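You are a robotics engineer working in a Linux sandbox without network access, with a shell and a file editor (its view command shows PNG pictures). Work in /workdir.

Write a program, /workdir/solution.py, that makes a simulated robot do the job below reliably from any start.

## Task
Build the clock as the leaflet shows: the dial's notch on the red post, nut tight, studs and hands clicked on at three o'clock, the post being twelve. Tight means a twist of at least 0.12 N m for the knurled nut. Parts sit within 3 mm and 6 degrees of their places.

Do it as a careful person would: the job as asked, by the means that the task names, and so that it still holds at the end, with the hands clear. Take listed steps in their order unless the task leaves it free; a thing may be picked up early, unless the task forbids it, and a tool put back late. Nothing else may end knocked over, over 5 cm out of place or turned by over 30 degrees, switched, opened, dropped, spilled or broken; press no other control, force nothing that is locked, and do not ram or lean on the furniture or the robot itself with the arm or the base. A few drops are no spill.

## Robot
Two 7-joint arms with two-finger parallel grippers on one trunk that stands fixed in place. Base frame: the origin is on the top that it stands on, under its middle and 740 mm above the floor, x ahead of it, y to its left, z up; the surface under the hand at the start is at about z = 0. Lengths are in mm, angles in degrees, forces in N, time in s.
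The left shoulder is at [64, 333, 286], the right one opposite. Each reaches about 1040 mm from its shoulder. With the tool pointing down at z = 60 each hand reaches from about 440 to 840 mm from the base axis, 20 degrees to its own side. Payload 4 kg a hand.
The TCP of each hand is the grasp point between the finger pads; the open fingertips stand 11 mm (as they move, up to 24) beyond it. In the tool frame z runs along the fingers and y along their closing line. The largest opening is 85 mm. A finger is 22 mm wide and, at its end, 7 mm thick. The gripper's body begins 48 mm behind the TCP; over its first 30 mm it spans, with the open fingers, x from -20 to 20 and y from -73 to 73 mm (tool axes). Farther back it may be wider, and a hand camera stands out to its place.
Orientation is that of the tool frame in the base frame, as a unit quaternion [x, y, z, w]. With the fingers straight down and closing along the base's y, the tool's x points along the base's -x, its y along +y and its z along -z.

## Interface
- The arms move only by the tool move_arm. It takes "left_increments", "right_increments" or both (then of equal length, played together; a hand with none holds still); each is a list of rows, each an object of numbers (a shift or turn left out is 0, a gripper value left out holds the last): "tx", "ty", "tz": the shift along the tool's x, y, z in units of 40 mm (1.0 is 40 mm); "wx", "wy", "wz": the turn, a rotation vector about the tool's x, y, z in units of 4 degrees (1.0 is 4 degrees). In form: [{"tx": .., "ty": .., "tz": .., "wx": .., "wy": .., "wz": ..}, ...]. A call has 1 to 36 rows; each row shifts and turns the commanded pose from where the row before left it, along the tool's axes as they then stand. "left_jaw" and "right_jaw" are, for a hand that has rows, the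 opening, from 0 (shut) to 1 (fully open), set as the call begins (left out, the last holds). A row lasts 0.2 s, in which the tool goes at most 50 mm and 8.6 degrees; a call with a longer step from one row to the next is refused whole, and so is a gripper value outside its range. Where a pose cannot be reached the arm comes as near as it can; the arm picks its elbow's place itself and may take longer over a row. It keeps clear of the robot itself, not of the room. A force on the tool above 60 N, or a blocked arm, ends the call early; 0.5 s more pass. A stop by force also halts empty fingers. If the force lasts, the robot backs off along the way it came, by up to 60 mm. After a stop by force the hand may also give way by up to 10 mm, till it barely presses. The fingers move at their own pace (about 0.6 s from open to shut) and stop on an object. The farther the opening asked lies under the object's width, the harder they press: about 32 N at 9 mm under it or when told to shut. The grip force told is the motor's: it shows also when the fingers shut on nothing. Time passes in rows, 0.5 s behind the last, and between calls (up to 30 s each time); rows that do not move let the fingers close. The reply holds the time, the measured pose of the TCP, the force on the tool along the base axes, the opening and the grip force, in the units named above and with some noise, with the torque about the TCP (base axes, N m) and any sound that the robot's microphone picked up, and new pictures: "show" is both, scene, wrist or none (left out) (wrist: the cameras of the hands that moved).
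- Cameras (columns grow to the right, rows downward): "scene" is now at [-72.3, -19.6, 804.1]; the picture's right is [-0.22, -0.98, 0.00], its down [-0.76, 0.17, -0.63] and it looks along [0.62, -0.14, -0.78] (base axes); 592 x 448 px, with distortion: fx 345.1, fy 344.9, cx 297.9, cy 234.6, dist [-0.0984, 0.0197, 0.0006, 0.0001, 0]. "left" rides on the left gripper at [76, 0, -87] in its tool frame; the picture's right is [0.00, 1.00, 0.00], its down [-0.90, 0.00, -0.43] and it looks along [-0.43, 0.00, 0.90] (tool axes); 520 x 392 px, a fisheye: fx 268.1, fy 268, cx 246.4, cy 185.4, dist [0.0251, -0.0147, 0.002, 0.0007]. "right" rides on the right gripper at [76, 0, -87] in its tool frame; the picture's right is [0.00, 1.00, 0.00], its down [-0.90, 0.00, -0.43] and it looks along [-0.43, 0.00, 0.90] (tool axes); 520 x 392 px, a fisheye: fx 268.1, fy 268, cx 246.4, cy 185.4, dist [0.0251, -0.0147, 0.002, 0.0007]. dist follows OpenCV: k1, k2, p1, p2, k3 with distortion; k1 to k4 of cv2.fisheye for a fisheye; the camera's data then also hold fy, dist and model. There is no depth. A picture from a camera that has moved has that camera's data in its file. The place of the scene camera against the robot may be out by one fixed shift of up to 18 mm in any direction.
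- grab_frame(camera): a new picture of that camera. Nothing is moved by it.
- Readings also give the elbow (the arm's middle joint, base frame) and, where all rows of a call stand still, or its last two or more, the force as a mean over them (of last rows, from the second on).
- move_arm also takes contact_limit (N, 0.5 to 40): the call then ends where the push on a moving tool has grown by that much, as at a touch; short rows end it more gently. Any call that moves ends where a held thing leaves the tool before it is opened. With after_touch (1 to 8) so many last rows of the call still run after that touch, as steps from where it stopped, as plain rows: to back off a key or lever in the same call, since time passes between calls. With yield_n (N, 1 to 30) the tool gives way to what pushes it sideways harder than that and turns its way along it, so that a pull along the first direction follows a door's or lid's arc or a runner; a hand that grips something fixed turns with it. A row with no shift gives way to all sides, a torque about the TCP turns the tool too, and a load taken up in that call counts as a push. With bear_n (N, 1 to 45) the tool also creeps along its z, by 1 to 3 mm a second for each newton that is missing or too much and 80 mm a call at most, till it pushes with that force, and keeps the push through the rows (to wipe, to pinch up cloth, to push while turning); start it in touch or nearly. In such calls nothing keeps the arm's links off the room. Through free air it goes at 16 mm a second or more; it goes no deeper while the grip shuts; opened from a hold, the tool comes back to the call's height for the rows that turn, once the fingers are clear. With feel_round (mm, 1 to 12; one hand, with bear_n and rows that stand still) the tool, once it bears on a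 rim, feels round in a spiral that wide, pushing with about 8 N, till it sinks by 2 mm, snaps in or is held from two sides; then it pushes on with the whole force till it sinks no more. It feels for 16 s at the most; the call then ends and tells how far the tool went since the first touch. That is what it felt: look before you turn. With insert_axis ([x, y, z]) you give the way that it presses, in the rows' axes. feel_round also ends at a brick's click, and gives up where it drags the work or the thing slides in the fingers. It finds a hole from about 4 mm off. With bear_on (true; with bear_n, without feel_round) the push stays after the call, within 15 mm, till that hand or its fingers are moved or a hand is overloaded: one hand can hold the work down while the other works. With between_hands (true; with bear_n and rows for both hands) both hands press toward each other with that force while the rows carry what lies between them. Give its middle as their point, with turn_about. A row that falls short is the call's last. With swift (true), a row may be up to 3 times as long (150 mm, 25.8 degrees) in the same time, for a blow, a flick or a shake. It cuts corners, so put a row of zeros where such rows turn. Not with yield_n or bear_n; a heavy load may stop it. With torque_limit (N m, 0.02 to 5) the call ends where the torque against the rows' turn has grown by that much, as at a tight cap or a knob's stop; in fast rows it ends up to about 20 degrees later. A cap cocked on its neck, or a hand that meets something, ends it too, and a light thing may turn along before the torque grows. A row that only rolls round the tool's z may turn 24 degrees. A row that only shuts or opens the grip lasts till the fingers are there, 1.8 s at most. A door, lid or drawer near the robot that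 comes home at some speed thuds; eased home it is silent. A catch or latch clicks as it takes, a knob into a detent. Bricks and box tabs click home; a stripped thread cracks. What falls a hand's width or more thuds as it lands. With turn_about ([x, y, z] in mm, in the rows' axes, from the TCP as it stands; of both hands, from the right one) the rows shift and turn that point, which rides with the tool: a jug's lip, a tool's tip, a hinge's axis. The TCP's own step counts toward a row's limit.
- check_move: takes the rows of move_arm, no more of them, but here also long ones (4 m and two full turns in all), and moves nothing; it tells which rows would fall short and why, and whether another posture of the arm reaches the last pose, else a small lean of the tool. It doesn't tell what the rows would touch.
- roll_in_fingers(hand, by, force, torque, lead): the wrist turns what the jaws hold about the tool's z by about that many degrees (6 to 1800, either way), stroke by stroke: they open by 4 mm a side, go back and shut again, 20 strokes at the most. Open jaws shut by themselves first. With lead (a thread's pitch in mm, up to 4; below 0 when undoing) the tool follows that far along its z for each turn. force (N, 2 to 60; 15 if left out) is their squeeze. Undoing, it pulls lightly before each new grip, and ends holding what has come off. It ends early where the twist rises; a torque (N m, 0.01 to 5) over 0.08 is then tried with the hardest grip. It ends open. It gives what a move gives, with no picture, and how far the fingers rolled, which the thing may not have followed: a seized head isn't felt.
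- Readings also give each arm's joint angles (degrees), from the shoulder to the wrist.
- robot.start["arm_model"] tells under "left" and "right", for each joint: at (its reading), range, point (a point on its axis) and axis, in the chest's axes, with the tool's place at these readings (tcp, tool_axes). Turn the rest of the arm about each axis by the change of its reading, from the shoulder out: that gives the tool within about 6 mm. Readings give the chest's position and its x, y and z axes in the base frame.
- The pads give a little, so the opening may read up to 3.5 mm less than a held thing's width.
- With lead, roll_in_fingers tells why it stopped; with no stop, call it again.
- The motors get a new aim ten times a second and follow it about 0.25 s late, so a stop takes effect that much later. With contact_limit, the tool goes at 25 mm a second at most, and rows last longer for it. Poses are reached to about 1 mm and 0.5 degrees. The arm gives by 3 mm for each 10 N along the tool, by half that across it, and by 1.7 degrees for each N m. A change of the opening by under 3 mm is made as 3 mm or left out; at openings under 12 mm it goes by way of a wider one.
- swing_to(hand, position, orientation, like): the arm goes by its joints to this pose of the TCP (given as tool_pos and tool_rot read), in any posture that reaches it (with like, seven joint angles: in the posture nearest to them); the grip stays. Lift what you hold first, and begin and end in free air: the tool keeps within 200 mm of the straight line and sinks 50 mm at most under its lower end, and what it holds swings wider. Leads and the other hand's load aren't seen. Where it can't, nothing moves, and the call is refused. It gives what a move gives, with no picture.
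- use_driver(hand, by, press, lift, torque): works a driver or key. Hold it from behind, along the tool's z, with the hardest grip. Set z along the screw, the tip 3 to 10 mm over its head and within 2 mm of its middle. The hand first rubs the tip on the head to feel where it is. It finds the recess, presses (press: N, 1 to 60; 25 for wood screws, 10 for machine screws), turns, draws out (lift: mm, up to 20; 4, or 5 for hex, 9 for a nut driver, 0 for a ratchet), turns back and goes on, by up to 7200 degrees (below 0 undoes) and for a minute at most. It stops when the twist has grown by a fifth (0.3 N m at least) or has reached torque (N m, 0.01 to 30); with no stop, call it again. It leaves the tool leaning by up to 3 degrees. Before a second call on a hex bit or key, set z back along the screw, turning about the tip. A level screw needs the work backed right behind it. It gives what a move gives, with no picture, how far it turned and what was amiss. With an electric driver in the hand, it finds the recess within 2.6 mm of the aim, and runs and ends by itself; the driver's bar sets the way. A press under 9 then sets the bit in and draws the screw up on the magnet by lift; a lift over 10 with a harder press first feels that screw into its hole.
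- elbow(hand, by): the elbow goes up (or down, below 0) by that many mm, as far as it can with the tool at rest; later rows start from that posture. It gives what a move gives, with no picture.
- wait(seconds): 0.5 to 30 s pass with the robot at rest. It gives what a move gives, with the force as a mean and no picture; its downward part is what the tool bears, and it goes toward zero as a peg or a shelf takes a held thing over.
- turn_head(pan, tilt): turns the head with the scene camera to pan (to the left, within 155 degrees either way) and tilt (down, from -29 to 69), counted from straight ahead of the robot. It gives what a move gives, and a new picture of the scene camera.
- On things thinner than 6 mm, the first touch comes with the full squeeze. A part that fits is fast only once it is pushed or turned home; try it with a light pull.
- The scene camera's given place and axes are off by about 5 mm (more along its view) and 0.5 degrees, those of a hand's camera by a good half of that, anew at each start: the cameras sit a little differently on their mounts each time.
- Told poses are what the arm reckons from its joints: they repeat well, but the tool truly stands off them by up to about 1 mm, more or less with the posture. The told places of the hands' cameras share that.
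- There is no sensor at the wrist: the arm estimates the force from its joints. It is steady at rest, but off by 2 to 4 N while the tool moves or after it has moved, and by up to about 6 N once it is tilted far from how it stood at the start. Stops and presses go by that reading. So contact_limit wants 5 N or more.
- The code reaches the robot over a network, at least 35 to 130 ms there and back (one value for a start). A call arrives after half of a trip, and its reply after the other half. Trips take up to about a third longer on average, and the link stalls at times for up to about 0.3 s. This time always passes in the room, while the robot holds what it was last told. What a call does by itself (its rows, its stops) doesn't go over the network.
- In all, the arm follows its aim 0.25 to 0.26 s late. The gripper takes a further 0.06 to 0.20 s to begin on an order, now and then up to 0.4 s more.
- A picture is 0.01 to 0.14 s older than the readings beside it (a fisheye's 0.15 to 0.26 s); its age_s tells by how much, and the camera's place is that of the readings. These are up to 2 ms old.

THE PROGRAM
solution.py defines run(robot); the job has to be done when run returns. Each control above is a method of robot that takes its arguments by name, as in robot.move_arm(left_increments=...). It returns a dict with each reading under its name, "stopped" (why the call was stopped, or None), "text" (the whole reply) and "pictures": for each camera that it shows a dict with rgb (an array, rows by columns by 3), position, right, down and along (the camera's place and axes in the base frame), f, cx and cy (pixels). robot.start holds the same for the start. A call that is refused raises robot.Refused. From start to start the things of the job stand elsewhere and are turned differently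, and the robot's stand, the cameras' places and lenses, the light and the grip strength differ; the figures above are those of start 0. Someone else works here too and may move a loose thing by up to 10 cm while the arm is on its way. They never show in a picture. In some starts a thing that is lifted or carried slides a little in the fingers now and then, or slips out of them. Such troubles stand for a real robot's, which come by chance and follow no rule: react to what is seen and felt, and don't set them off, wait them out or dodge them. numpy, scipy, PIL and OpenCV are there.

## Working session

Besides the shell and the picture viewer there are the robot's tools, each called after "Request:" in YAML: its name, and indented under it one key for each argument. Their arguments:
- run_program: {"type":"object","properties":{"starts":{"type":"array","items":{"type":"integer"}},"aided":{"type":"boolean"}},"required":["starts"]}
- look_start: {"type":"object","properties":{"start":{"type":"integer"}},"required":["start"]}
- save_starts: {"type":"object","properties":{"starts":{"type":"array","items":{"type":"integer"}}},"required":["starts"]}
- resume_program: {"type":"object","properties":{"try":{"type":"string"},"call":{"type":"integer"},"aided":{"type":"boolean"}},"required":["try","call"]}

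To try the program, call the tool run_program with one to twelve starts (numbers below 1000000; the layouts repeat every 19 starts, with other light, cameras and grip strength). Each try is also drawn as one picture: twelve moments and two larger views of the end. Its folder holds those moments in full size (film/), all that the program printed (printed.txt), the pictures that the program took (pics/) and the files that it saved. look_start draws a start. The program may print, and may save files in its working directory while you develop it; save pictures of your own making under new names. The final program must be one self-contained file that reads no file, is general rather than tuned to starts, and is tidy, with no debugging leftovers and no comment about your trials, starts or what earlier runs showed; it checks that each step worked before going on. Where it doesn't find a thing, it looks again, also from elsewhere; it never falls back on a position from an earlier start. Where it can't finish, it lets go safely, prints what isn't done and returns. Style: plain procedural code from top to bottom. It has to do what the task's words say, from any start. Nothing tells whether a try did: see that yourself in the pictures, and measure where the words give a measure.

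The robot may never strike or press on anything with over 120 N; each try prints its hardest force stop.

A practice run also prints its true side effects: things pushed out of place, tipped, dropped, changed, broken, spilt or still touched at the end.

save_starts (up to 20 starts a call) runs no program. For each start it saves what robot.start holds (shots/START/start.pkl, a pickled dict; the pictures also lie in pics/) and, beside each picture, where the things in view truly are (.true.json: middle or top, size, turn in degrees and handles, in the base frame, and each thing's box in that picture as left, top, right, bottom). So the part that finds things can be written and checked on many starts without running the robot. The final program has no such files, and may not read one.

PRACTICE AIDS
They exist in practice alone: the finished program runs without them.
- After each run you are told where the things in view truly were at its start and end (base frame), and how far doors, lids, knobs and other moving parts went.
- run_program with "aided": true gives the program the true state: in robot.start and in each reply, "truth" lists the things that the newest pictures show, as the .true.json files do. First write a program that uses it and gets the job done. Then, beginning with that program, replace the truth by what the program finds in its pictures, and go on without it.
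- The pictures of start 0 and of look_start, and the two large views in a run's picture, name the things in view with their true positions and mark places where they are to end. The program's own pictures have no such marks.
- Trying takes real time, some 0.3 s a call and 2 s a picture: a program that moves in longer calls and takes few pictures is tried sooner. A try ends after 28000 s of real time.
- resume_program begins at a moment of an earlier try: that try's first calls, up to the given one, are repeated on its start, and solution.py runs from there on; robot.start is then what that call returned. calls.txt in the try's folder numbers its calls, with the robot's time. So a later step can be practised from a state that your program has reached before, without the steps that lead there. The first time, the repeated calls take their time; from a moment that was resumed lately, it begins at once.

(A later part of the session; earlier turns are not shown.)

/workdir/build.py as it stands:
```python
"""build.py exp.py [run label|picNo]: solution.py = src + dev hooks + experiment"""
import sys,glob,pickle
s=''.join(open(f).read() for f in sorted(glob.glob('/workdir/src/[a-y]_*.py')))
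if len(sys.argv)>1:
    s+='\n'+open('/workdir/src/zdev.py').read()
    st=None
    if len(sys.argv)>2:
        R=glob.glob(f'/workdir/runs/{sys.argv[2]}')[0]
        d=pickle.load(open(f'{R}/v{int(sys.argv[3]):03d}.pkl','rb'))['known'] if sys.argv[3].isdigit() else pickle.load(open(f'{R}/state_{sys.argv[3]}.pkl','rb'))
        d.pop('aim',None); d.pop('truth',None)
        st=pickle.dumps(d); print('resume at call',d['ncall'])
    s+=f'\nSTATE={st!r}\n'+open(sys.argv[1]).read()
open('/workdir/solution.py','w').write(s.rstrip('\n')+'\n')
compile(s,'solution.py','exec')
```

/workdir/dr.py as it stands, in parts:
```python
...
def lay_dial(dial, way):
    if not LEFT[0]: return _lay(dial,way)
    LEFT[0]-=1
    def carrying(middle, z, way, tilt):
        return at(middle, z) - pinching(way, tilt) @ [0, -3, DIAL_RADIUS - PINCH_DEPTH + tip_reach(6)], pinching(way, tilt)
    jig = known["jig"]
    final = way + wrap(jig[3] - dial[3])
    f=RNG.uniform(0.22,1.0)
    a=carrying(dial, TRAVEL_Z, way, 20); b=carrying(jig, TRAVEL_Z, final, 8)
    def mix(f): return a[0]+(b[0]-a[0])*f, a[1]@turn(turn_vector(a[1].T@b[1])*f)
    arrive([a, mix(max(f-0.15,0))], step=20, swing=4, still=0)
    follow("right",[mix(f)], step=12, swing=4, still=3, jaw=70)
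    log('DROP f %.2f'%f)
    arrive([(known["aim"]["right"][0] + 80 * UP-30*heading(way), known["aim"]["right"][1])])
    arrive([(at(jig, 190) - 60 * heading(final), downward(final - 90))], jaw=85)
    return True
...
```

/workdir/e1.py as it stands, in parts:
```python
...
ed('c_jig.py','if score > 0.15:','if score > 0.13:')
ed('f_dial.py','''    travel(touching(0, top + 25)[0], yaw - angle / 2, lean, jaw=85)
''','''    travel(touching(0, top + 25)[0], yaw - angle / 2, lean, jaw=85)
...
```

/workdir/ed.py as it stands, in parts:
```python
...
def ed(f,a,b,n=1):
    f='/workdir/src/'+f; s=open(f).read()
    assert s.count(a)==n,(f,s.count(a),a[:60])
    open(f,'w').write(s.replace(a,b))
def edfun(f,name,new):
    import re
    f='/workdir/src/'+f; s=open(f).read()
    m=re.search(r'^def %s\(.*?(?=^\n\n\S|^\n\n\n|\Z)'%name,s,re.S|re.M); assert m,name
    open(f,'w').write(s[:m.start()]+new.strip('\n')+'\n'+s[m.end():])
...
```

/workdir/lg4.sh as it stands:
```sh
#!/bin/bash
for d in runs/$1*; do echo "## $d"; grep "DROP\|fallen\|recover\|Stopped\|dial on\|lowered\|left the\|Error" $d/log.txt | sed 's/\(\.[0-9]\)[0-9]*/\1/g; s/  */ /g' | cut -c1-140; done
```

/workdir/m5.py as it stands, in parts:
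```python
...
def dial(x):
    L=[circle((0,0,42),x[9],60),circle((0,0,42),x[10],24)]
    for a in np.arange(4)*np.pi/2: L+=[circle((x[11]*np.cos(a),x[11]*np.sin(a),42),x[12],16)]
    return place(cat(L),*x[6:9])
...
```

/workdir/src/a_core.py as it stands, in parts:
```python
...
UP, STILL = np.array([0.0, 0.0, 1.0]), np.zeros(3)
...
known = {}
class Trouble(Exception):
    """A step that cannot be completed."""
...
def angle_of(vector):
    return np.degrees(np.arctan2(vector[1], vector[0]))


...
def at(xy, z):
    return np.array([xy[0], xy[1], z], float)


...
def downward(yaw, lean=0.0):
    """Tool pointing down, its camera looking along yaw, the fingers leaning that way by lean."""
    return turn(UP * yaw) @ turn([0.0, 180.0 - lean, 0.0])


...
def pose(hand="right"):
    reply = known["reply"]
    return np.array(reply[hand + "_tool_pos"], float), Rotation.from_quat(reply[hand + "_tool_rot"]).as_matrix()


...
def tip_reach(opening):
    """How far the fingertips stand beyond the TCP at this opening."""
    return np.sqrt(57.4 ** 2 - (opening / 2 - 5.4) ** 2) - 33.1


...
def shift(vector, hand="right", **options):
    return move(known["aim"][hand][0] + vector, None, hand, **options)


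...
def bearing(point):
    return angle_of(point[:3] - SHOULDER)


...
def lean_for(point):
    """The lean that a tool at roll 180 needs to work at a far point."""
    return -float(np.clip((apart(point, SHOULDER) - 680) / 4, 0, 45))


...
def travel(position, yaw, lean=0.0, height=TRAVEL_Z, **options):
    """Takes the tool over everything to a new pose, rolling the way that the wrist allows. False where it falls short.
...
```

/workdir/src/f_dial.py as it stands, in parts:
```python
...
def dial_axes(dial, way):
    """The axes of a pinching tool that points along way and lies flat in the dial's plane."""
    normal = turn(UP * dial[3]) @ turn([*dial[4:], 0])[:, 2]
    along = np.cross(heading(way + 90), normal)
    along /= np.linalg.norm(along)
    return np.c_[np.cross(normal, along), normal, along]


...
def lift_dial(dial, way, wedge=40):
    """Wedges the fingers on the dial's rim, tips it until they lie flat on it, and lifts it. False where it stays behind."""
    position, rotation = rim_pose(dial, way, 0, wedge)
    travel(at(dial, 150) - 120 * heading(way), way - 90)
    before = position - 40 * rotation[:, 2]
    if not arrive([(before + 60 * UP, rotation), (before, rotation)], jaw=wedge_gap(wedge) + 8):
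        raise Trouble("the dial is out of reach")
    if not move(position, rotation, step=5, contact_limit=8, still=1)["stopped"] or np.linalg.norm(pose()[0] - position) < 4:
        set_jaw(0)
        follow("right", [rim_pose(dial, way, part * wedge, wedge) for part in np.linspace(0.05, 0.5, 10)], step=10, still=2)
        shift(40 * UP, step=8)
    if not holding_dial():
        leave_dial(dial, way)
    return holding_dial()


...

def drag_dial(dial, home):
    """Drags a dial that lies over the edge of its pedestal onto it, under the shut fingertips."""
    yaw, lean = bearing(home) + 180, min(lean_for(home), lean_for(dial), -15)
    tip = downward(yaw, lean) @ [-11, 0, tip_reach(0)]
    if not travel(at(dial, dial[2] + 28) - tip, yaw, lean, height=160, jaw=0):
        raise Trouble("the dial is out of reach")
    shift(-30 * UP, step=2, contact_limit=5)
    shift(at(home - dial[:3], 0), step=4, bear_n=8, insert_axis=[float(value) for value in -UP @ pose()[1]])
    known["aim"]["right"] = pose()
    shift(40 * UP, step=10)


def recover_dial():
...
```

Request:
run_program:
  starts: [151,152,153,154,156,157,158,159,160,161,162,163]
  aided: true

```text
start 151: the program ran to its end; ended at 493 s after 295 calls; force stops 0; side effects: none; picture: runs/066_start151/film.png
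truly, at the start (base frame, mm): clock jig middle [722.0, -324.0, 38.0], turned -51.0 degrees; clock movement middle [395.0, -190.0, 30.0], turned 134.0 degrees; rubber washer middle [557.0, -143.0, 17.0], turned 135.0 degrees; poured dial middle [808.0, -557.0, 39.0], turned 100.0 degrees; brass washer middle [521.0, -108.0, 17.0], turned 135.0 degrees; knurled nut middle [561.0, -230.0, 10.0], turned -77.0 degrees; hour stud middle [520.0, -165.0, 13.0], turned 175.0 degrees; hour stud middle [537.0, -107.0, 13.0], turned -51.0 degrees; hour stud middle [504.0, -142.0, 13.0], turned 63.0 degrees; hour stud middle [400.0, -92.0, 7.0], turned 133.0 degrees; hour hand middle [477.0, -280.0, 21.0], turned 135.0 degrees; minute hand middle [432.0, -312.0, 21.0], turned 45.0 degrees; leaflet middle [493.0, -642.0, 133.0], turned 127.0 degrees; clock work board middle [665.0, -382.0, 18.0], turned 135.0 degrees
truly, at the end (base frame, mm): clock jig middle [722.0, -324.0, 38.0], turned -51.0 degrees; clock movement middle [718.0, -327.0, 60.0], turned 129.0 degrees; rubber washer middle [717.0, -326.0, 54.0], turned 14.0 degrees; poured dial middle [717.0, -327.0, 58.0], turned -52.0 degrees; brass washer middle [522.0, -108.0, 17.0], turned 135.0 degrees; knurled nut middle [561.0, -230.0, 10.0], turned -77.0 degrees; hour stud middle [521.0, -166.0, 13.0], turned 175.0 degrees; hour stud middle [537.0, -108.0, 13.0], turned -51.0 degrees; hour stud middle [504.0, -142.0, 13.0], turned 63.0 degrees; hour stud middle [400.0, -92.0, 7.0], turned 133.0 degrees; hour hand middle [477.0, -280.0, 21.0], turned 135.0 degrees; minute hand middle [432.0, -312.0, 21.0], turned 45.0 degrees; clock work board middle [665.0, -382.0, 18.0], turned 135.0 degrees; leaflet middle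 [493.0, -642.0, 133.0], turned 127.0 degrees
dial on

start 152: the program ran to its end; ended at 436 s after 267 calls; force stops 0; side effects: none; picture: runs/066_start152/film.png
truly, at the start (base frame, mm): clock jig middle [583.0, -329.0, 38.0], turned 134.0 degrees; clock movement middle [527.0, -118.0, 30.0], turned -41.0 degrees; rubber washer middle [498.0, -69.0, 17.0], turned 134.0 degrees; poured dial middle [744.0, -485.0, 39.0], turned 99.0 degrees; brass washer middle [464.0, -33.0, 17.0], turned 134.0 degrees; knurled nut middle [523.0, -193.0, 10.0], turned 104.0 degrees; hour stud middle [431.0, -137.0, 13.0], turned -152.0 degrees; hour stud middle [543.0, -53.0, 13.0], turned 35.0 degrees; hour stud middle [491.0, -30.0, 13.0], turned 170.0 degrees; hour stud middle [474.0, 3.0, 13.0], turned 62.0 degrees; hour hand middle [417.0, -205.0, 21.0], turned 134.0 degrees; minute hand middle [371.0, -236.0, 21.0], turned 44.0 degrees; leaflet middle [471.0, -609.0, 133.0], turned 138.0 degrees; clock work board middle [603.0, -309.0, 18.0], turned 134.0 degrees
truly, at the end (base frame, mm): clock jig middle [583.0, -329.0, 38.0], turned 134.0 degrees; clock movement middle [587.0, -324.0, 60.0], turned 134.0 degrees; rubber washer middle [587.0, -324.0, 54.0], turned 18.0 degrees; poured dial middle [587.0, -324.0, 58.0], turned 135.0 degrees; brass washer middle [464.0, -33.0, 17.0], turned 134.0 degrees; knurled nut middle [523.0, -193.0, 10.0], turned 104.0 degrees; hour stud middle [431.0, -137.0, 13.0], turned -152.0 degrees; hour stud middle [543.0, -53.0, 13.0], turned 35.0 degrees; hour stud middle [491.0, -30.0, 13.0], turned 170.0 degrees; hour stud middle [474.0, 3.0, 13.0], turned 62.0 degrees; hour hand middle [417.0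, -205.0, 21.0], turned 134.0 degrees; minute hand middle [371.0, -236.0, 21.0], turned 44.0 degrees; clock work board middle [603.0, -309.0, 18.0], turned 134.0 degrees
dial on

start 153: the program ran to its end; ended at 507 s after 327 calls; force stops 0; side effects: none; picture: runs/066_start153/film.png
truly, at the start (base frame, mm): clock jig middle [618.0, -343.0, 38.0], turned 137.0 degrees; clock movement middle [368.0, -83.0, 30.0], turned -152.0 degrees; rubber washer middle [522.0, -108.0, 17.0], turned 135.0 degrees; poured dial middle [773.0, -521.0, 39.0], turned 100.0 degrees; brass washer middle [486.0, -72.0, 17.0], turned 135.0 degrees; knurled nut middle [551.0, -241.0, 10.0], turned -134.0 degrees; hour stud middle [552.0, -92.0, 13.0], turned -133.0 degrees; hour stud middle [498.0, -137.0, 13.0], turned -16.0 degrees; hour stud middle [404.0, -145.0, 13.0], turned 29.0 degrees; hour stud middle [392.0, -8.0, 7.0], turned -125.0 degrees; hour hand middle [442.0, -244.0, 21.0], turned 135.0 degrees; minute hand middle [396.0, -277.0, 21.0], turned 45.0 degrees; leaflet middle [446.0, -555.0, 133.0], turned 135.0 degrees; clock work board middle [629.0, -346.0, 18.0], turned 135.0 degrees
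truly, at the end (base frame, mm): clock jig middle [618.0, -343.0, 38.0], turned 137.0 degrees; clock movement middle [622.0, -338.0, 60.0], turned 47.0 degrees; rubber washer middle [622.0, -338.0, 54.0], turned 8.0 degrees; poured dial middle [622.0, -338.0, 58.0], turned 137.0 degrees; brass washer middle [486.0, -72.0, 17.0], turned 135.0 degrees; knurled nut middle [551.0, -241.0, 10.0], turned -134.0 degrees; hour stud middle [552.0, -92.0, 13.0], turned -133.0 degrees; hour stud middle [498.0, -137.0, 13.0], turned -16.0 degrees; hour stud middle [404.0, -145.0, 13.0], turned 29.0 degrees; hour stud middle [392.0, -8.0, 7.0], turned -125.0 degrees; hour hand middle [442.0, -245.0, 21.0], turned 135.0 degrees; minute hand middle [397.0, -277.0, 21.0], turned 45.0 degrees; clock work board middle [630.0, -346.0, 18.0], turned 135.0 degrees; leaflet middle [446.0, -555.0, 133.0], turned 135.0 degrees
dial on

start 154: the program ran to its end; ended at 638 s after 444 calls; force stops 0; side effects: none; picture: runs/066_start154/film.png
truly, at the start (base frame, mm): clock jig middle [591.0, -340.0, 38.0], turned 134.0 degrees; clock movement middle [660.0, -219.0, 30.0], turned 134.0 degrees; rubber washer middle [506.0, -80.0, 17.0], turned 134.0 degrees; poured dial middle [752.0, -496.0, 39.0], turned 99.0 degrees; brass washer middle [471.0, -44.0, 17.0], turned 134.0 degrees; knurled nut middle [501.0, -218.0, 10.0], turned -46.0 degrees; hour stud middle [540.0, -121.0, 13.0], turned 57.0 degrees; hour stud middle [446.0, -63.0, 13.0], turned -2.0 degrees; hour stud middle [476.0, -16.0, 13.0], turned 156.0 degrees; hour stud middle [364.0, -87.0, 13.0], turned -26.0 degrees; hour hand middle [425.0, -216.0, 21.0], turned 134.0 degrees; minute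 hand middle [379.0, -247.0, 21.0], turned 44.0 degrees; leaflet middle [472.0, -616.0, 133.0], turned 141.0 degrees; clock work board middle [611.0, -320.0, 18.0], turned 134.0 degrees
truly, at the end (base frame, mm): clock jig middle [591.0, -340.0, 38.0], turned 134.0 degrees; clock movement middle [595.0, -337.0, 60.0], turned -46.0 degrees; rubber washer middle [596.0, -337.0, 54.0], turned 16.0 degrees; poured dial middle [629.0, -459.0, 36.0], turned 121.0 degrees; brass washer middle [471.0, -44.0, 17.0], turned 134.0 degrees; knurled nut middle [501.0, -218.0, 10.0], turned -46.0 degrees; hour stud middle [540.0, -121.0, 13.0], turned 57.0 degrees; hour stud middle [446.0, -63.0, 13.0], turned -2.0 degrees; hour stud middle [476.0, -17.0, 13.0], turned 156.0 degrees; hour stud middle [364.0, -87.0, 13.0], turned -26.0 degrees; hour hand middle [425.0, -216.0, 21.0], turned 134.0 degrees; minute hand middle [379.0, -247.0, 21.0], turned 44.0 degrees; clock work board middle [611.0, -320.0, 18.0], turned 134.0 degrees
Stopped the dial could not be brought onto the shaft drops left [2]

start 156: the program ran to its end; ended at 417 s after 255 calls; force stops 0; side effects: none; picture: runs/066_start156/film.png
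truly, at the start (base frame, mm): clock jig middle [645.0, -473.0, 38.0], turned 135.0 degrees; clock movement middle [680.0, -310.0, 30.0], turned 43.0 degrees; rubber washer middle [557.0, -214.0, 17.0], turned 135.0 degrees; poured dial middle [808.0, -627.0, 39.0], turned 100.0 degrees; brass washer middle [521.0, -179.0, 17.0], turned 135.0 degrees; knurled nut middle [602.0, -361.0, 10.0], turned -148.0 degrees; hour stud middle [578.0, -267.0, 13.0], turned 80.0 degrees; hour stud middle [539.0, -174.0, 13.0], turned 161.0 degrees; hour stud middle [509.0, -224.0, 13.0], turned -88.0 degrees; hour stud middle [474.0, -177.0, 13.0], turned -171.0 degrees; hour hand middle [477.0, -351.0, 21.0], turned 135.0 degrees; minute hand middle [432.0, -383.0, 21.0], turned 45.0 degrees; leaflet middle [424.0, -640.0, 133.0], turned 140.0 degrees; clock work board middle [665.0, -453.0, 18.0], turned 135.0 degrees
truly, at the end (base frame, mm): clock jig middle [645.0, -473.0, 38.0], turned 135.0 degrees; clock movement middle [649.0, -468.0, 60.0], turned -135.0 degrees; rubber washer middle [649.0, -468.0, 54.0], turned 154.0 degrees; poured dial middle [649.0, -468.0, 58.0], turned 135.0 degrees; brass washer middle [522.0, -179.0, 17.0], turned 135.0 degrees; knurled nut middle [602.0, -361.0, 10.0], turned -148.0 degrees; hour stud middle [578.0, -267.0, 13.0], turned 80.0 degrees; hour stud middle [539.0, -174.0, 13.0], turned 161.0 degrees; hour stud middle [509.0, -224.0, 13.0], turned -88.0 degrees; hour stud middle [475.0, -177.0, 13.0], turned -171.0 degrees; hour hand middle [477.0, -351.0, 21.0], turned 135.0 degrees; minute hand middle [432.0, -383.0, 21.0], turned 45.0 degrees; clock work board middle [665.0, -453.0, 18.0], turned 135.0 degrees; leaflet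 middle [424.0, -640.0, 133.0], turned 140.0 degrees
dial on

start 157: the program ran to its end; ended at 355 s after 229 calls; force stops 0; side effects: none; picture: runs/066_start157/film.png
truly, at the start (base frame, mm): clock jig middle [653.0, -436.0, 38.0], turned -129.0 degrees; clock movement middle [718.0, -252.0, 30.0], turned 122.0 degrees; rubber washer middle [592.0, -179.0, 17.0], turned 135.0 degrees; poured dial middle [843.0, -592.0, 39.0], turned 100.0 degrees; brass washer middle [557.0, -143.0, 17.0], turned 135.0 degrees; knurled nut middle [614.0, -288.0, 10.0], turned -87.0 degrees; hour stud middle [511.0, -260.0, 13.0], turned 140.0 degrees; hour stud middle [622.0, -151.0, 13.0], turned 108.0 degrees; hour stud middle [486.0, -226.0, 13.0], turned -39.0 degrees; hour stud middle [527.0, -118.0, 13.0], turned 17.0 degrees; hour hand middle [513.0, -315.0, 21.0], turned 135.0 degrees; minute hand middle [467.0, -348.0, 21.0], turned 45.0 degrees; leaflet middle [514.0, -680.0, 133.0], turned 138.0 degrees; clock work board middle [700.0, -417.0, 18.0], turned 135.0 degrees
truly, at the end (base frame, mm): clock jig middle [653.0, -436.0, 38.0], turned -129.0 degrees; clock movement middle [648.0, -432.0, 60.0], turned 51.0 degrees; rubber washer middle [648.0, -432.0, 54.0], turned 14.0 degrees; poured dial middle [691.0, -574.0, 20.0], turned -138.0 degrees; brass washer middle [557.0, -143.0, 17.0], turned 135.0 degrees; knurled nut middle [614.0, -289.0, 10.0], turned -87.0 degrees; hour stud middle [511.0, -260.0, 13.0], turned 140.0 degrees; hour stud middle [622.0, -151.0, 13.0], turned 108.0 degrees; hour stud middle [486.0, -226.0, 13.0], turned -39.0 degrees; hour stud middle [527.0, -118.0, 13.0], turned 17.0 degrees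; hour hand middle [513.0, -316.0, 21.0], turned 135.0 degrees; minute hand middle [467.0, -348.0, 21.0], turned 45.0 degrees; clock work board middle [700.0, -417.0, 18.0], turned 135.0 degrees; leaflet middle [514.0, -680.0, 133.0], turned 138.0 degrees
Stopped the dial has fallen where it can't be taken up drops left [1]

start 158: the program ran to its end; ended at 482 s after 281 calls; force stops 0; side effects: none; picture: runs/066_start158/film.png
truly, at the start (base frame, mm): clock jig middle [639.0, -385.0, 38.0], turned 135.0 degrees; clock movement middle [621.0, -163.0, 30.0], turned -171.0 degrees; rubber washer middle [549.0, -127.0, 17.0], turned 135.0 degrees; poured dial middle [803.0, -538.0, 39.0], turned 100.0 degrees; brass washer middle [513.0, -92.0, 17.0], turned 135.0 degrees; knurled nut middle [523.0, -245.0, 10.0], turned -86.0 degrees; hour stud middle [535.0, -187.0, 13.0], turned 91.0 degrees; hour stud middle [424.0, -190.0, 13.0], turned -129.0 degrees; hour stud middle [520.0, -153.0, 13.0], turned 124.0 degrees; hour stud middle [398.0, -114.0, 13.0], turned -101.0 degrees; hour hand middle [470.0, -264.0, 21.0], turned 135.0 degrees; minute hand middle [425.0, -297.0, 21.0], turned 45.0 degrees; leaflet middle [400.0, -553.0, 133.0], turned 135.0 degrees; clock work board middle [659.0, -364.0, 18.0], turned 135.0 degrees
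truly, at the end (base frame, mm): clock jig middle [639.0, -385.0, 38.0], turned 135.0 degrees; clock movement middle [643.0, -380.0, 60.0], turned 45.0 degrees; rubber washer middle [643.0, -380.0, 54.0], turned 9.0 degrees; poured dial middle [643.0, -380.0, 58.0], turned 136.0 degrees; brass washer middle [513.0, -92.0, 17.0], turned 135.0 degrees; knurled nut middle [523.0, -245.0, 10.0], turned -86.0 degrees; hour stud middle [536.0, -187.0, 13.0], turned 91.0 degrees; hour stud middle [424.0, -190.0, 13.0], turned -129.0 degrees; hour stud middle [520.0, -153.0, 13.0], turned 124.0 degrees; hour stud middle [398.0, -114.0, 13.0], turned -101.0 degrees; hour hand middle [470.0, -264.0, 21.0], turned 135.0 degrees; minute hand middle [425.0, -297.0, 21.0], turned 45.0 degrees; clock work board middle [659.0, -364.0, 18.0], turned 135.0 degrees; leaflet middle [400.0, -553.0, 133.0], turned 135.0 degrees
dial on

start 159: the program ran to its end; ended at 406 s after 247 calls; force stops 0; side effects: none; picture: runs/066_start159/film.png
truly, at the start (base frame, mm): clock jig middle [707.0, -456.0, 38.0], turned 134.0 degrees; clock movement middle [423.0, -214.0, 30.0], turned 50.0 degrees; rubber washer middle [623.0, -195.0, 17.0], turned 134.0 degrees; poured dial middle [868.0, -613.0, 39.0], turned 99.0 degrees; brass washer middle [589.0, -160.0, 17.0], turned 134.0 degrees; hour stud middle [593.0, -272.0, 19.0], turned -46.0 degrees; hour stud middle [614.0, -151.0, 13.0], turned 163.0 degrees; hour stud middle [535.0, -247.0, 13.0], turned -64.0 degrees; hour stud middle [539.0, -105.0, 13.0], turned -38.0 degrees; hour hand middle [542.0, -331.0, 21.0], turned 134.0 degrees; minute hand middle [496.0, -363.0, 21.0], turned 44.0 degrees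; leaflet middle [483.0, -652.0, 133.0], turned 140.0 degrees
truly, at the end (base frame, mm): clock jig middle [707.0, -456.0, 38.0], turned 134.0 degrees; clock movement middle [712.0, -452.0, 60.0], turned -136.0 degrees; rubber washer middle [711.0, -452.0, 54.0], turned 21.0 degrees; poured dial middle [712.0, -452.0, 58.0], turned 133.0 degrees; brass washer middle [589.0, -160.0, 17.0], turned 134.0 degrees; knurled nut middle [713.0, -301.0, 10.0], turned -158.0 degrees; hour stud middle [593.0, -272.0, 19.0], turned -46.0 degrees; hour stud middle [614.0, -151.0, 13.0], turned 163.0 degrees; hour stud middle [535.0, -247.0, 13.0], turned -64.0 degrees; hour stud middle [539.0, -105.0, 13.0], turned -38.0 degrees; hour hand middle [542.0, -331.0, 21.0], turned 134.0 degrees; minute hand middle [496.0, -363.0, 21.0], turned 44.0 degrees; clock work board middle [728.0, -436.0, 18.0], turned 134.0 degrees; leaflet middle [483.0, -652.0, 133.0], turned 140.0 degrees
dial on

start 160: the program ran to its end; ended at 420 s after 248 calls; force stops 0; side effects: none; picture: runs/066_start160/film.png
truly, at the start (base frame, mm): clock jig middle [680.0, -437.0, 38.0], turned 135.0 degrees; clock movement middle [393.0, -257.0, 30.0], turned 7.0 degrees; rubber washer middle [592.0, -178.0, 17.0], turned 135.0 degrees; poured dial middle [843.0, -592.0, 39.0], turned 100.0 degrees; brass washer middle [557.0, -143.0, 17.0], turned 135.0 degrees; knurled nut middle [614.0, -317.0, 10.0], turned -79.0 degrees; hour stud middle [652.0, -203.0, 13.0], turned -4.0 degrees; hour stud middle [530.0, -164.0, 13.0], turned 90.0 degrees; hour stud middle [549.0, -208.0, 13.0], turned 85.0 degrees; hour stud middle [494.0, -115.0, 13.0], turned 152.0 degrees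; hour hand middle [513.0, -315.0, 21.0], turned 135.0 degrees; minute hand middle [467.0, -347.0, 21.0], turned 45.0 degrees; leaflet middle [509.0, -630.0, 133.0], turned 136.0 degrees; clock work board middle [700.0, -417.0, 18.0], turned 135.0 degrees
truly, at the end (base frame, mm): clock jig middle [680.0, -437.0, 38.0], turned 135.0 degrees; clock movement middle [684.0, -432.0, 60.0], turned -135.0 degrees; rubber washer middle [684.0, -433.0, 54.0], turned 5.0 degrees; poured dial middle [684.0, -432.0, 58.0], turned 135.0 degrees; brass washer middle [557.0, -143.0, 17.0], turned 135.0 degrees; knurled nut middle [614.0, -317.0, 10.0], turned -79.0 degrees; hour stud middle [652.0, -203.0, 13.0], turned -4.0 degrees; hour stud middle [530.0, -164.0, 13.0], turned 90.0 degrees; hour stud middle [549.0, -208.0, 13.0], turned 85.0 degrees; hour stud middle [494.0, -115.0, 13.0], turned 152.0 degrees; hour hand middle [513.0, -315.0, 21.0], turned 135.0 degrees; minute hand middle [467.0, -347.0, 21.0], turned 45.0 degrees; clock work board middle [700.0, -417.0, 18.0], turned 135.0 degrees; leaflet middle [509.0, -630.0, 133.0], turned 136.0 degrees
dial on

start 161: the program ran to its end; ended at 464 s after 275 calls; force stops 0; side effects: none; picture: runs/066_start161/film.png
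truly, at the start (base frame, mm): clock jig middle [680.0, -437.0, 38.0], turned 135.0 degrees; clock movement middle [705.0, -234.0, 30.0], turned -15.0 degrees; rubber washer middle [592.0, -178.0, 17.0], turned 135.0 degrees; poured dial middle [843.0, -592.0, 39.0], turned 100.0 degrees; brass washer middle [557.0, -143.0, 17.0], turned 135.0 degrees; knurled nut middle [622.0, -337.0, 10.0], turned -9.0 degrees; hour stud middle [557.0, -280.0, 13.0], turned -157.0 degrees; hour stud middle [518.0, -266.0, 13.0], turned -77.0 degrees; hour stud middle [535.0, -186.0, 13.0], turned 73.0 degrees; hour stud middle [467.0, -95.0, 7.0], turned 85.0 degrees; hour hand middle [513.0, -315.0, 21.0], turned 135.0 degrees; minute hand middle [467.0, -347.0, 21.0], turned 45.0 degrees; leaflet middle [496.0, -629.0, 133.0], turned 133.0 degrees; clock work board middle [700.0, -417.0, 18.0], turned 135.0 degrees
truly, at the end (base frame, mm): clock jig middle [680.0, -437.0, 38.0], turned 135.0 degrees; clock movement middle [684.0, -432.0, 60.0], turned 135.0 degrees; rubber washer middle [684.0, -432.0, 54.0], turned 15.0 degrees; poured dial middle [685.0, -432.0, 58.0], turned 135.0 degrees; brass washer middle [557.0, -143.0, 17.0], turned 135.0 degrees; knurled nut middle [622.0, -337.0, 10.0], turned -9.0 degrees; hour stud middle [557.0, -280.0, 13.0], turned -157.0 degrees; hour stud middle [518.0, -266.0, 13.0], turned -77.0 degrees; hour stud middle [535.0, -186.0, 13.0], turned 73.0 degrees; hour stud middle [467.0, -95.0, 7.0], turned 85.0 degrees; hour hand middle [513.0, -315.0, 21.0], turned 135.0 degrees; minute hand middle [467.0, -347.0, 21.0], turned 45.0 degrees; clock work board middle [700.0, -417.0, 18.0], turned 135.0 degrees; leaflet middle [496.0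, -629.0, 133.0], turned 133.0 degrees
dial on

start 162: the program ran to its end; ended at 422 s after 269 calls; force stops 0; side effects: none; picture: runs/066_start162/film.png
truly, at the start (base frame, mm): clock jig middle [604.0, -354.0, 38.0], turned 135.0 degrees; clock movement middle [336.0, -86.0, 30.0], turned 33.0 degrees; rubber washer middle [515.0, -96.0, 17.0], turned 135.0 degrees; poured dial middle [768.0, -508.0, 39.0], turned 100.0 degrees; brass washer middle [480.0, -61.0, 17.0], turned 135.0 degrees; knurled nut middle [520.0, -280.0, 10.0], turned 27.0 degrees; hour stud middle [505.0, -135.0, 13.0], turned -108.0 degrees; hour stud middle [421.0, -164.0, 13.0], turned -153.0 degrees; hour stud middle [497.0, -60.0, 13.0], turned -43.0 degrees; hour stud middle [453.0, -75.0, 13.0], turned 38.0 degrees; hour hand middle [437.0, -233.0, 21.0], turned 135.0 degrees; minute hand middle [391.0, -265.0, 21.0], turned 45.0 degrees; leaflet middle [375.0, -531.0, 133.0], turned 131.0 degrees; clock work board middle [624.0, -334.0, 18.0], turned 135.0 degrees
truly, at the end (base frame, mm): clock jig middle [604.0, -354.0, 38.0], turned 135.0 degrees; clock movement middle [608.0, -350.0, 60.0], turned -135.0 degrees; rubber washer middle [608.0, -350.0, 54.0], turned 7.0 degrees; poured dial middle [608.0, -350.0, 58.0], turned 136.0 degrees; brass washer middle [480.0, -61.0, 17.0], turned 135.0 degrees; knurled nut middle [520.0, -280.0, 10.0], turned 27.0 degrees; hour stud middle [505.0, -135.0, 13.0], turned -108.0 degrees; hour stud middle [421.0, -164.0, 13.0], turned -153.0 degrees; hour stud middle [497.0, -60.0, 13.0], turned -43.0 degrees; hour stud middle [453.0, -75.0, 13.0], turned 38.0 degrees; hour hand middle [437.0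, -233.0, 21.0], turned 135.0 degrees; minute hand middle [391.0, -266.0, 21.0], turned 45.0 degrees; clock work board middle [624.0, -334.0, 18.0], turned 135.0 degrees; leaflet middle [375.0, -531.0, 133.0], turned 131.0 degrees
dial on

start 163: the program ran to its end; ended at 498 s after 307 calls; force stops 0; side effects: none; picture: runs/066_start163/film.png
truly, at the start (base frame, mm): clock jig middle [666.0, -415.0, 38.0], turned 135.0 degrees; clock movement middle [790.0, -312.0, 30.0], turned 176.0 degrees; rubber washer middle [581.0, -155.0, 17.0], turned 135.0 degrees; poured dial middle [828.0, -571.0, 39.0], turned 100.0 degrees; brass washer middle [546.0, -119.0, 17.0], turned 135.0 degrees; knurled nut middle [562.0, -263.0, 10.0], turned -60.0 degrees; hour stud middle [533.0, -269.0, 13.0], turned -50.0 degrees; hour stud middle [503.0, -237.0, 13.0], turned -11.0 degrees; hour stud middle [520.0, -125.0, 13.0], turned 20.0 degrees; hour stud middle [456.0, -209.0, 13.0], turned -128.0 degrees; hour hand middle [500.0, -291.0, 21.0], turned 135.0 degrees; minute hand middle [454.0, -323.0, 21.0], turned 44.0 degrees; leaflet middle [502.0, -637.0, 133.0], turned 130.0 degrees; clock work board middle [686.0, -395.0, 18.0], turned 135.0 degrees
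truly, at the end (base frame, mm): clock jig middle [666.0, -415.0, 38.0], turned 135.0 degrees; clock movement middle [670.0, -411.0, 60.0], turned -46.0 degrees; rubber washer middle [670.0, -411.0, 54.0], turned 22.0 degrees; poured dial middle [670.0, -410.0, 58.0], turned 135.0 degrees; brass washer middle [546.0, -119.0, 17.0], turned 135.0 degrees; knurled nut middle [562.0, -263.0, 10.0], turned -60.0 degrees; hour stud middle [533.0, -269.0, 13.0], turned -50.0 degrees; hour stud middle [503.0, -237.0, 13.0], turned -11.0 degrees; hour stud middle [520.0, -125.0, 13.0], turned 20.0 degrees; hour stud middle [456.0, -209.0, 13.0], turned -128.0 degrees; hour hand middle [500.0, -291.0, 21.0], turned 135.0 degrees; minute hand middle [454.0, -323.0, 21.0], turned 45.0 degrees; clock work board middle [686.0, -395.0, 18.0], turned 135.0 degrees; leaflet middle [502.0, -637.0, 133.0], turned 130.0 degrees
dial on
```

```bash
cd /workdir && ./lg4.sh 066 | sed 's/fallen dial \[[^]]*\]/F/' | grep -v "dial on jig"; grep -l "leant" runs/066*/log.txt
```

```text
## runs/066_start151
DROP f 0.3
 F 0.9 [-154. -5. 31.]
 recover: nearest z 42.2 way 36.6 40 room -0.5
 F 0.9 [-210. 12. 36.]
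 recover: nearest z 36.1 way -2.7 40 room 5.8
DROP f 0.5
 F 0.9 [-128. -23. 47.]
 recover: nearest z 36.3 way 22.8 20 room 8.1
 F 0.9 [-178. -4. 32.]
 recover: nearest z 57.8 way 39.5 40 room -7.4
DROP f 0.8
 F 0.9 [-103. -5. 33.]
 recover: nearest z 13.1 way 14.8 20 room 5.2
 dial lowered to [ 0.1 0.2 65.4]
dial on
## runs/066_start152
DROP f 0.6
 F 0.9 [-105. 13. 41.]
 recover: nearest z 8.1 way -40.2 30 room 7.5
DROP f 0.6
 F 0.9 [-104. 13. 41.]
 recover: nearest z 8.0 way -40.1 30 room 7.5
DROP f 0.7
 F 0.9 [-106. -1. 40.]
 recover: nearest z 8.6 way -39.3 30 room 8.3
 dial lowered to [-0.1 0.1 65.1]
dial on
## runs/066_start153
DROP f 0.2
 F 0.9 [-174. 10. 32.]
 recover: nearest z 57.3 way -43.1 40 room -20.4
 F 0.9 [-183. 9. 34.]
 recover: nearest z 62.3 way -35.4 40 room -30.7
 F 0.9 [-183. 9. 34.]
 recover: nearest z 62.3 way -35.4 40 room -30.7
 F 0.9 [-184. 9. 34.]
 recover: nearest z 62.4 way -35.4 40 room -30.8
 F 0.9 [-184. 9. 34.]
 recover: nearest z 62.4 way -35.4 40 room -30.9
 F 0.9 [-210. 17. 35.]
 recover: nearest z 36.1 way -33.0 40 room 5.2
DROP f 0.3
 F 0.9 [-150. 10. 31.]
 recover: nearest z 41.9 way -46.0 40 room -8.7
 F 0.9 [-210. 18. 35.]
 recover: nearest z 36.2 way -33.1 40 room 4.8
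DROP f 0.7
 F 0.9 [-98. 12. 39.]
 recover: nearest z 6.8 way -47.5 20 room 10.5
 dial lowered to [-0.4 0.5 64.9]
dial on
## runs/066_start154
DROP f 0.9
 F 0.9 [-110. 83. 33.]
 recover: nearest z 31.0 way -42.7 30 room -2.0
 F 0.9 [-110. 83. 33.]
 recover: nearest z 31.0 way -42.7 30 room -1.7
 F 0.9 [-110. 82. 33.]
 recover: nearest z 30.8 way -42.7 30 room -1.9
 F 0.9 [-110. 83. 33.]
 recover: nearest z 30.8 way -42.7 30 room -1.8
 F 0.9 [-110. 83. 33.]
 recover: nearest z 30.7 way -42.7 30 room -1.8
 F 0.9 [-110. 83. 33.]
 recover: nearest z 30.7 way -42.7 30 room -2.1
 F 0.9 [-110. 83. 33.]
 recover: nearest z 30.9 way -42.7 30 room -1.7
 F 0.9 [-110. 83. 33.]
 recover: nearest z 31.2 way -42.7 30 room -1.8
 F 0.9 [-111. 83. 33.]
 recover: nearest z 31.1 way -42.7 30 room -2.0
 F 0.9 [-111. 83. 33.]
 recover: nearest z 31.0 way -42.7 30 room -2.1
 F 0.9 [-110. 83. 33.]
 recover: nearest z 30.4 way -42.7 30 room -2.0
 F 0.9 [-110. 83. 33.]
 recover: nearest z 30.8 way -42.7 30 room -2.0
 F 0.9 [-111. 83. 33.]
 recover: nearest z 30.9 way -42.7 30 room -2.2
 F 0.9 [-111. 83. 33.]
 recover: nearest z 30.8 way -42.8 30 room -2.2
 F 0.9 [-111. 83. 33.]
 recover: nearest z 30.8 way -42.8 30 room -1.9
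 F 0.7 [-111. 83. 32.]
 recover: nearest z 30.9 way -42.7 30 room -2.6
 F 0.9 [-111. 83. 33.]
 recover: nearest z 31.0 way -42.8 30 room -2.2
 F 0.9 [-111. 83. 33.]
 recover: nearest z 30.9 way -42.8 30 room -2.4
 F 0.9 [-111. 84. 33.]
 recover: nearest z 31.3 way -42.8 30 room -2.3
 F 0.9 [-111. 84. 33.]
 recover: nearest z 31.3 way -42.8 30 room -2.3
 F 0.9 [-111. 84. 33.]
 recover: nearest z 31.1 way -42.8 30 room -2.4
 F 0.9 [-111. 84. 32.]
 recover: nearest z 30.8 way -42.8 30 room -2.3
Stopped the dial could not be brought onto the shaft drops left [2]
## runs/066_start156
DROP f 0.8
 F 0.9 [-108. -18. 37.]
 recover: nearest z 22.6 way -30.0 30 room 5.4
DROP f 0.8
 F 0.9 [-105. 14. 41.]
 recover: nearest z 6.9 way -40.2 30 room 7.1
DROP f 0.5
 F 0.9 [-114. 16. 50.]
 recover: nearest z 37.1 way -44.6 40 room 10.9
 F 0.9 [-180. 16. 35.]
 recover: nearest z 63.3 way -42.9 40 room -20.9
 dial lowered to [-0.0 0.2 65.9]
dial on
## runs/066_start157
DROP f 0.4
 F 0.9 [-119. -9. 43.]
 recover: nearest z 45.6 way -15.6 40 room 2.6
 F 0.9 [-116. -11. 41.]
 recover: nearest z 44.2 way -15.3 40 room 2.1
 F 0.9 [-114. -15. 40.]
 recover: nearest z 42.6 way -15.0 40 room 2.3
 F 0.9 [-117. -28. 27.]
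 recover: nearest z 39.9 way -18.3 40 room -7.4
 F 0.9 [-185. -0. 34.]
 recover: nearest z 62.2 way -26.6 40 room -24.8
DROP f 0.8
 F 0.9 [-103. 117. 17.]
 recover: nearest z 8.9 way -8.0 40 room -11.8
Stopped the dial has fallen where it can't be taken up drops left [1]
## runs/066_start158
 [56] t94 {right: 3, right_jaw: 0.2} p[548.3, -126.7, 36.6] e[-0.3 -0.7 -0.7] F[0.9, 0.1, 1.6] g20.7/0.0 stopped in row 3 (right hand): the 
DROP f 0.8
 F 0.9 [-105. 69. 36.]
 recover: nearest z 25.5 way -41.4 20 room -1.2
DROP f 0.8
 F 0.9 [-107. 62. 37.]
 recover: nearest z 19.6 way -53.0 20 room 1.7
DROP f 0.8
 F 0.9 [-105. 7. 40.]
 recover: nearest z 10.0 way -32.9 40 room 5.1
 dial lowered to [-0.2 0.5 65.0]
dial on
## runs/066_start159
DROP f 0.7
 F 0.9 [-106. 6. 40.]
 recover: nearest z 7.7 way -12.4 10 room 4.8
DROP f 0.2
 F 0.9 [-198. 20. 37.]
 recover: nearest z 37.1 way -24.5 40 room 5.8
DROP f 0.4
 F 0.9 [-130. 9. 48.]
 recover: nearest z 37.7 way -13.5 40 room -3.3
 F 0.9 [-181. 14. 35.]
 recover: nearest z 63.4 way -31.5 40 room -27.5
 dial lowered to [-0.1 0.6 71.7]
dial on
## runs/066_start160
DROP f 0.4
 F 0.9 [-130. 13. 47.]
 recover: nearest z 37.5 way -33.4 40 room -2.9
 F 0.9 [-181. 14. 35.]
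 recover: nearest z 63.6 way -35.4 40 room -22.2
DROP f 0.8
 F 0.9 [-107. 60. 37.]
 recover: nearest z 20.1 way -39.8 20 room 2.7
DROP f 0.8
 F 0.9 [-109. 67. 36.]
 recover: nearest z 21.2 way -36.4 20 room -1.9
 dial lowered to [ 0.1 0.5 65.3]
dial on
## runs/066_start161
DROP f 0.7
 F 0.9 [-104. -5. 40.]
 recover: nearest z 18.0 way 48.7 30 room 9.0
DROP f 0.8
 F 0.9 [-107. 63. 37.]
 recover: nearest z 24.7 way -40.0 20 room 0.5
DROP f 0.5
 F 0.9 [-105. 4. 40.]
 recover: nearest z 10.9 way -11.8 10 room 1.6
 dial lowered to [ 0.3 -0.2 65.8]
dial on
## runs/066_start162
DROP f 0.5
 F 0.9 [-122. 15. 49.]
 recover: nearest z 37.6 way -44.0 20 room 10.5
 F 0.9 [-181. 15. 35.]
 recover: nearest z 62.1 way -46.8 40 room -17.9
DROP f 0.4
 F 0.8 [-131. -29. 36.]
 recover: nearest z 46.8 way 54.5 30 room 2.9
 F 0.9 [-222. 6. 37.]
 recover: nearest z 37.0 way -36.0 30 room 6.4
DROP f 0.8
 F 0.9 [-104. 43. 40.]
 recover: nearest z 13.4 way -53.1 20 room 11.6
 dial lowered to [-0.2 -0.2 65.2]
dial on
## runs/066_start163
DROP f 0.6
 F 0.9 [-105. 6. 40.]
 recover: nearest z 10.2 way -14.0 10 room 1.8
DROP f 0.7
 F 0.9 [-105. 26. 41.]
 recover: nearest z 5.9 way -19.3 10 room 8.2
DROP f 0.3
 F 0.9 [-158. 19. 45.]
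 recover: nearest z 36.5 way -33.1 40 room 4.8
 F 0.9 [-181. 19. 34.]
 recover: nearest z 62.2 way -37.9 40 room -22.2
 F 0.9 [-208. 18. 37.]
 recover: nearest z 36.6 way -22.8 40 room 7.2
 dial lowered to [ 0.3 -0.1 82.9]
 dial lowered to [ 0.5 0.0 76.6]
dial on
```

```bash
cd /workdir && grep -A5 "recover: nearest" runs/066_start153/log.txt | head -36 | cut -c1-170 | grep -v "^--"; echo; grep -A6 "recover: nearest" runs/066_start154/log.txt | head -8 | cut -c1-170; grep -h "bear_n" runs/066_start153/texts.txt | head -3 | cut -c1-300; grep -n "^\[12[0-9]\]\|^\[13[0-9]\]" runs/066_start153/texts.txt | head -3;  grep -h "^pic" runs/066_start154/truth.txt | tail -1 | cut -c1-400; grep "fallen" runs/066_start15[47]/log.txt | sed -n '1p;23,30p' | cut -c1-120
```

```text
  recover: nearest z 57.3996810307945 way -43.115262935656915 40 room -20.475172350213715
   [126] t193 {right: 7, right_jaw: 0.0} p[750.5, -477.2, 85.7] e[-0.3  0.4 -0.1] F[-1.5, 0.6, 1.6] g0.0/26.1  
   [127] t197 {right: 16, cl: 5} p[750.7, -477.4, 64.2] e[ 0.2 -0.2  8.5] F[-0.5, 0.3, 3.2] g0.0/25.2 stopped in row 15 (right hand): the force on the tool changed by as 
   [128] t200 {right: 14, bear_n: 8, insert_axis: [-0.2612575886558838, 0.004827963822244607, 0.9652570451102882]} p[778.9, -519.7, 67.3] e[1.1 2.3 3.1] F[-5.2, 4.7, 8.4]
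   [129] t202 {right: 5} p[777.8, -522.3, 102.2] e[-1.1 -2.6 -5.1] F[0.5, 0.4, 0.8] g0.0/26.2  
   [130] t204 {right: 6, right_jaw: 1.0} p[690.7, -500.8, 164.2] e[-0.9 -1.7 -5.8] F[-1.3, -1.0, 1.1] g85.1/0.1  
  recover: nearest z 62.30773449890404 way -35.48364546770358 40 room -30.746990785457537
   [140] t212 {right: 7, right_jaw: 0.0} p[757.1, -483.9, 88.1] e[-0.5 -0.2 -0.2] F[-1.4, -0.3, 0.8] g0.0/25.9  
   [141] t216 {right: 16, cl: 5} p[755.9, -483.9, 67.2] e[-1.2  0.   9.1] F[-2.2, 1.4, 3.7] g0.0/26.1 stopped in row 14 (right hand): the force on the tool changed by as 
   [142] t219 {right: 11, bear_n: 8, insert_axis: [-0.2582851199375934, -0.002106221153221087, 0.9660664369758823]} p[777.9, -520.5, 67.4] e[1.6 1.9 0.2] F[-3.6, 3.0, 8.5
   [143] t220 {right: 5} p[777.3, -522.9, 103.5] e[-0.6 -2.4 -3.9] F[-1.2, 1.5, -0.4] g0.0/25.8  
   [144] t222 {right: 6, right_jaw: 1.0} p[690.5, -500.6, 165.0] e[-1.1 -1.5 -5. ] F[0.2, 1.4, 1.8] g85.1/0.0  
  recover: nearest z 62.376497910912946 way -35.47902827804444 40 room -30.729087134361556
   [154] t231 {right: 7, right_jaw: 0.0} p[757.3, -484.2, 88.4] e[-0.3 -0.5  0. ] F[-0.3, 1.8, 2.0] g0.0/26.0  
   [155] t234 {right: 16, cl: 5} p[757.3, -484.1, 67.4] e[0.  0.1 9. ] F[-0.6, 1.6, 3.3] g0.0/25.5 stopped in row 15 (right hand): the force on the tool changed by as muc
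   [156] t237 {right: 11, bear_n: 8, insert_axis: [-0.2536617176966685, 0.0037847418093946393, 0.9672855879752432]} p[778.5, -521.0, 67.3] e[ 0.9  1.6 -0.1] F[-2.0, 3.0, 
   [157] t239 {right: 5} p[777.2, -522.2, 102.6] e[-1.3 -1.2 -4.7] F[-1.1, -0.2, 0.9] g0.0/25.6  
   [158] t241 {right: 6, right_jaw: 1.0} p[690.1, -499.6, 165.5] e[-1.5 -0.5 -4.5] F[0.6, 0.2, 1.6] g85.1/0.1  
  recover: nearest z 62.48122987833018 way -35.47615552605811 40 room -30.83295175348117
   [168] t250 {right: 7, right_jaw: 0.0} p[757.9, -483.8, 87.8] e[ 0.1 -0.1 -0.6] F[-1.1, -0.3, 2.2] g0.0/25.5  
   [169] t253 {right: 16, cl: 5} p[758.0, -483.3, 67.3] e[0.1 0.5 9.5] F[-0.6, -0.4, 3.2] g0.0/25.7 stopped in row 14 (right hand): the force on the tool changed by as mu
   [170] t256 {right: 11, bear_n: 8, insert_axis: [-0.2602148021246189, -0.0021082171463660676, 0.9655484514905036]} p[779.0, -521.4, 67.4] e[0.9 0.4 0.1] F[-3.9, 4.1, 7.
   [171] t257 {right: 5} p[778.5, -522.8, 103.5] e[-0.5 -1.4 -3.9] F[-0.7, 0.2, 0.5] g0.0/25.9  
   [172] t259 {right: 6, right_jaw: 1.0} p[690.9, -500.0, 166.1] e[-0.7 -0.9 -3.9] F[-0.6, -0.5, 0.9] g85.1/0.0  
  recover: nearest z 62.40062280049243 way -35.45708319979258 40 room -30.900387296349408
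   [182] t268 {right: 7, right_jaw: 0.0} p[756.9, -483.6, 87.8] e[-1.2 -0.1 -0.5] F[0.9, 1.2, 1.5] g0.0/24.7  
   [183] t271 {right: 16, cl: 5} p[756.9, -483.4, 67.2] e[0.  0.2 9.4] F[-1.2, 1.1, 3.1] g0.0/24.9 stopped in row 14 (right hand): the force on the tool changed by as muc
   [184] t274 {right: 11, bear_n: 8, insert_axis: [-0.26046119043856897, -0.004074268901747509, 0.9654757213976123]} p[777.7, -522.1, 67.2] e[ 1. -0.  0.] F[0.0, 1.8, 6.8
   [185] t276 {right: 5} p[776.6, -521.5, 102.4] e[-1.1  0.6 -4.8] F[-1.0, 1.3, 1.0] g0.0/24.6  
   [186] t278 {right: 6, right_jaw: 1.0} p[690.6, -498.4, 164.5] e[-1.   0.7 -5.5] F[0.9, -0.2, 2.5] g85.1/0.1  
  recover: nearest z 36.17758413497604 way -33.09303969576331 40 room 5.242215900265808

  recover: nearest z 31.08832524037415 way -42.7253308625032 30 room -2.0783012890532575
   [123] t189 {right: 6} p[625.5, -337.2, 150.5] e[ 0.2 -0.4  0.5] F[0.7, 0.2, -1.0] g84.8/0.1  
   [124] t191 {right: 10, right_jaw: 0.31} p[623.1, -353.5, 98.1] e[-0.1 -0.4  0.1] F[0.0, 2.5, -0.7] g26.9/0.0  
   [125] t194 {right: 9, cl: 8} p[624.6, -375.3, 72.1] e[-0.9  4.6  3.7] F[0.2, 1.4, -2.1] g26.9/0.1 stopped in row 9 (right hand): the force on the tool changed by as mu
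   [126] t197 {right: 12} p[621.9, -347.8, 149.9] e[-0.5  0.7 -0.1] F[0.0, 1.3, -0.5] g26.9/0.1  
   [127] t199 {right: 8, right_jaw: 1.0} p[625.5, -337.1, 170.4] e[ 0.2 -0.3  0.4] F[0.3, -0.5, -1.2] g85.3/0.0  
   [128] t200 {right: 6, right_jaw: 1.0} p[669.7, -477.6, 170.4] e[ 0.5 -0.5  0.4] F[1.0, 0.8, -1.0] g85.3/0.0  
--
1964:[120] t: 187.8
1987:[122] t: 189.5
2010:[124] t: 191.2
pic 137: clock jig [591.0, -340.0, 38.0] y134.0 t0; clock movement [595.0, -337.0, 60.0] y-46.0 t0; rubber washer [596.0, -337.0, 54.0] y16.0 t0; poured dial [629.0, -459.0, 36.0] y121.0 t18; brass washer [471.0, -44.0, 17.0] y134.0 t0; knurled nut [501.0, -218.0, 10.0] y-46.0 t0; hour stud [540.0, -121.0, 13.0] y57.0 t0; hour stud [446.0, -63.0, 13.0] y-2.0 t0; hour stud [476.0, -17.0, 13.0] y156
runs/066_start154/log.txt:  fallen dial [ 628.24 -456.78   33.17    0.     17.87   -4.4 ] 0.9722222222222222 [-110.   83
runs/066_start157/log.txt:  fallen dial [ 791.32 -493.71   42.68    0.    -13.75   20.99] 0.9583333333333334 [-119.   -9
runs/066_start157/log.txt:  fallen dial [ 791.29 -489.65   41.48    0.    -13.05   20.74] 0.9444444444444444 [-116.  -11
runs/066_start157/log.txt:  fallen dial [ 792.51 -486.41   40.32    0.    -11.9    20.32] 0.9375 [-114.  -15.   40.]
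runs/066_start157/log.txt:  fallen dial [ 804.32 -478.72   27.46    0.    -11.66    7.72] 0.9722222222222222 [-117.  -28
runs/066_start157/log.txt:  fallen dial [ 832.25 -546.32   34.46    0.    -18.17   -5.78] 0.972027972027972 [-185.   -0.
runs/066_start157/log.txt:  fallen dial [ 691.56 -572.27   16.87    0.      4.74    4.83] 0.9305555555555556 [-103.  117
runs/066_start157/log.txt:Stopped the dial has fallen where it can't be taken up drops left [1]
```

```bash
cd /workdir && python - <<'E'
from ed import *
f='f_dial.py'
edfun(f,'drag_dial','''
def drag_dial(dial, home):
    """Drags a dial that lies over the edge of its pedestal onto it. The shut fingertips press ahead of its middle, tipping it flat."""
    point = dial[:3] + 25 * dial_axes(dial, angle_of(home - dial[:3]))[:, 2]
    yaw, lean = bearing(home) + 180, min(lean_for(home), lean_for(point), -15)
    if not travel(point + 28 * UP - downward(yaw, lean) @ [-11, 0, tip_reach(0)], yaw, lean, height=160, jaw=0):
        raise Trouble("the dial is out of reach")
    shift(-34 * UP, step=2, contact_limit=5)
    shift(at(home - dial[:3], 0), step=4, bear_n=10, insert_axis=[float(value) for value in -UP @ pose()[1]])
    known["aim"]["right"] = pose()
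    shift(40 * UP, step=10)
'''.replace('onto it. The shut fingertips press ahead of its middle, tipping it flat."""','onto it.\n\n    The shut fingertips press ahead of its middle, which tips it flat."""'))
ed(f,'np.linalg.norm(pose()[0] - position) < 4:','np.linalg.norm(pose()[0] - position) < 9:')
E
sed -i 's/f=RNG.uniform(0.22,1.0)/f=RNG.uniform(0.22,0.55) if LEFT[0]==1 else RNG.uniform(0.22,1.0)/' dr.py; python build.py dr.py
```

```text
(no output)
```

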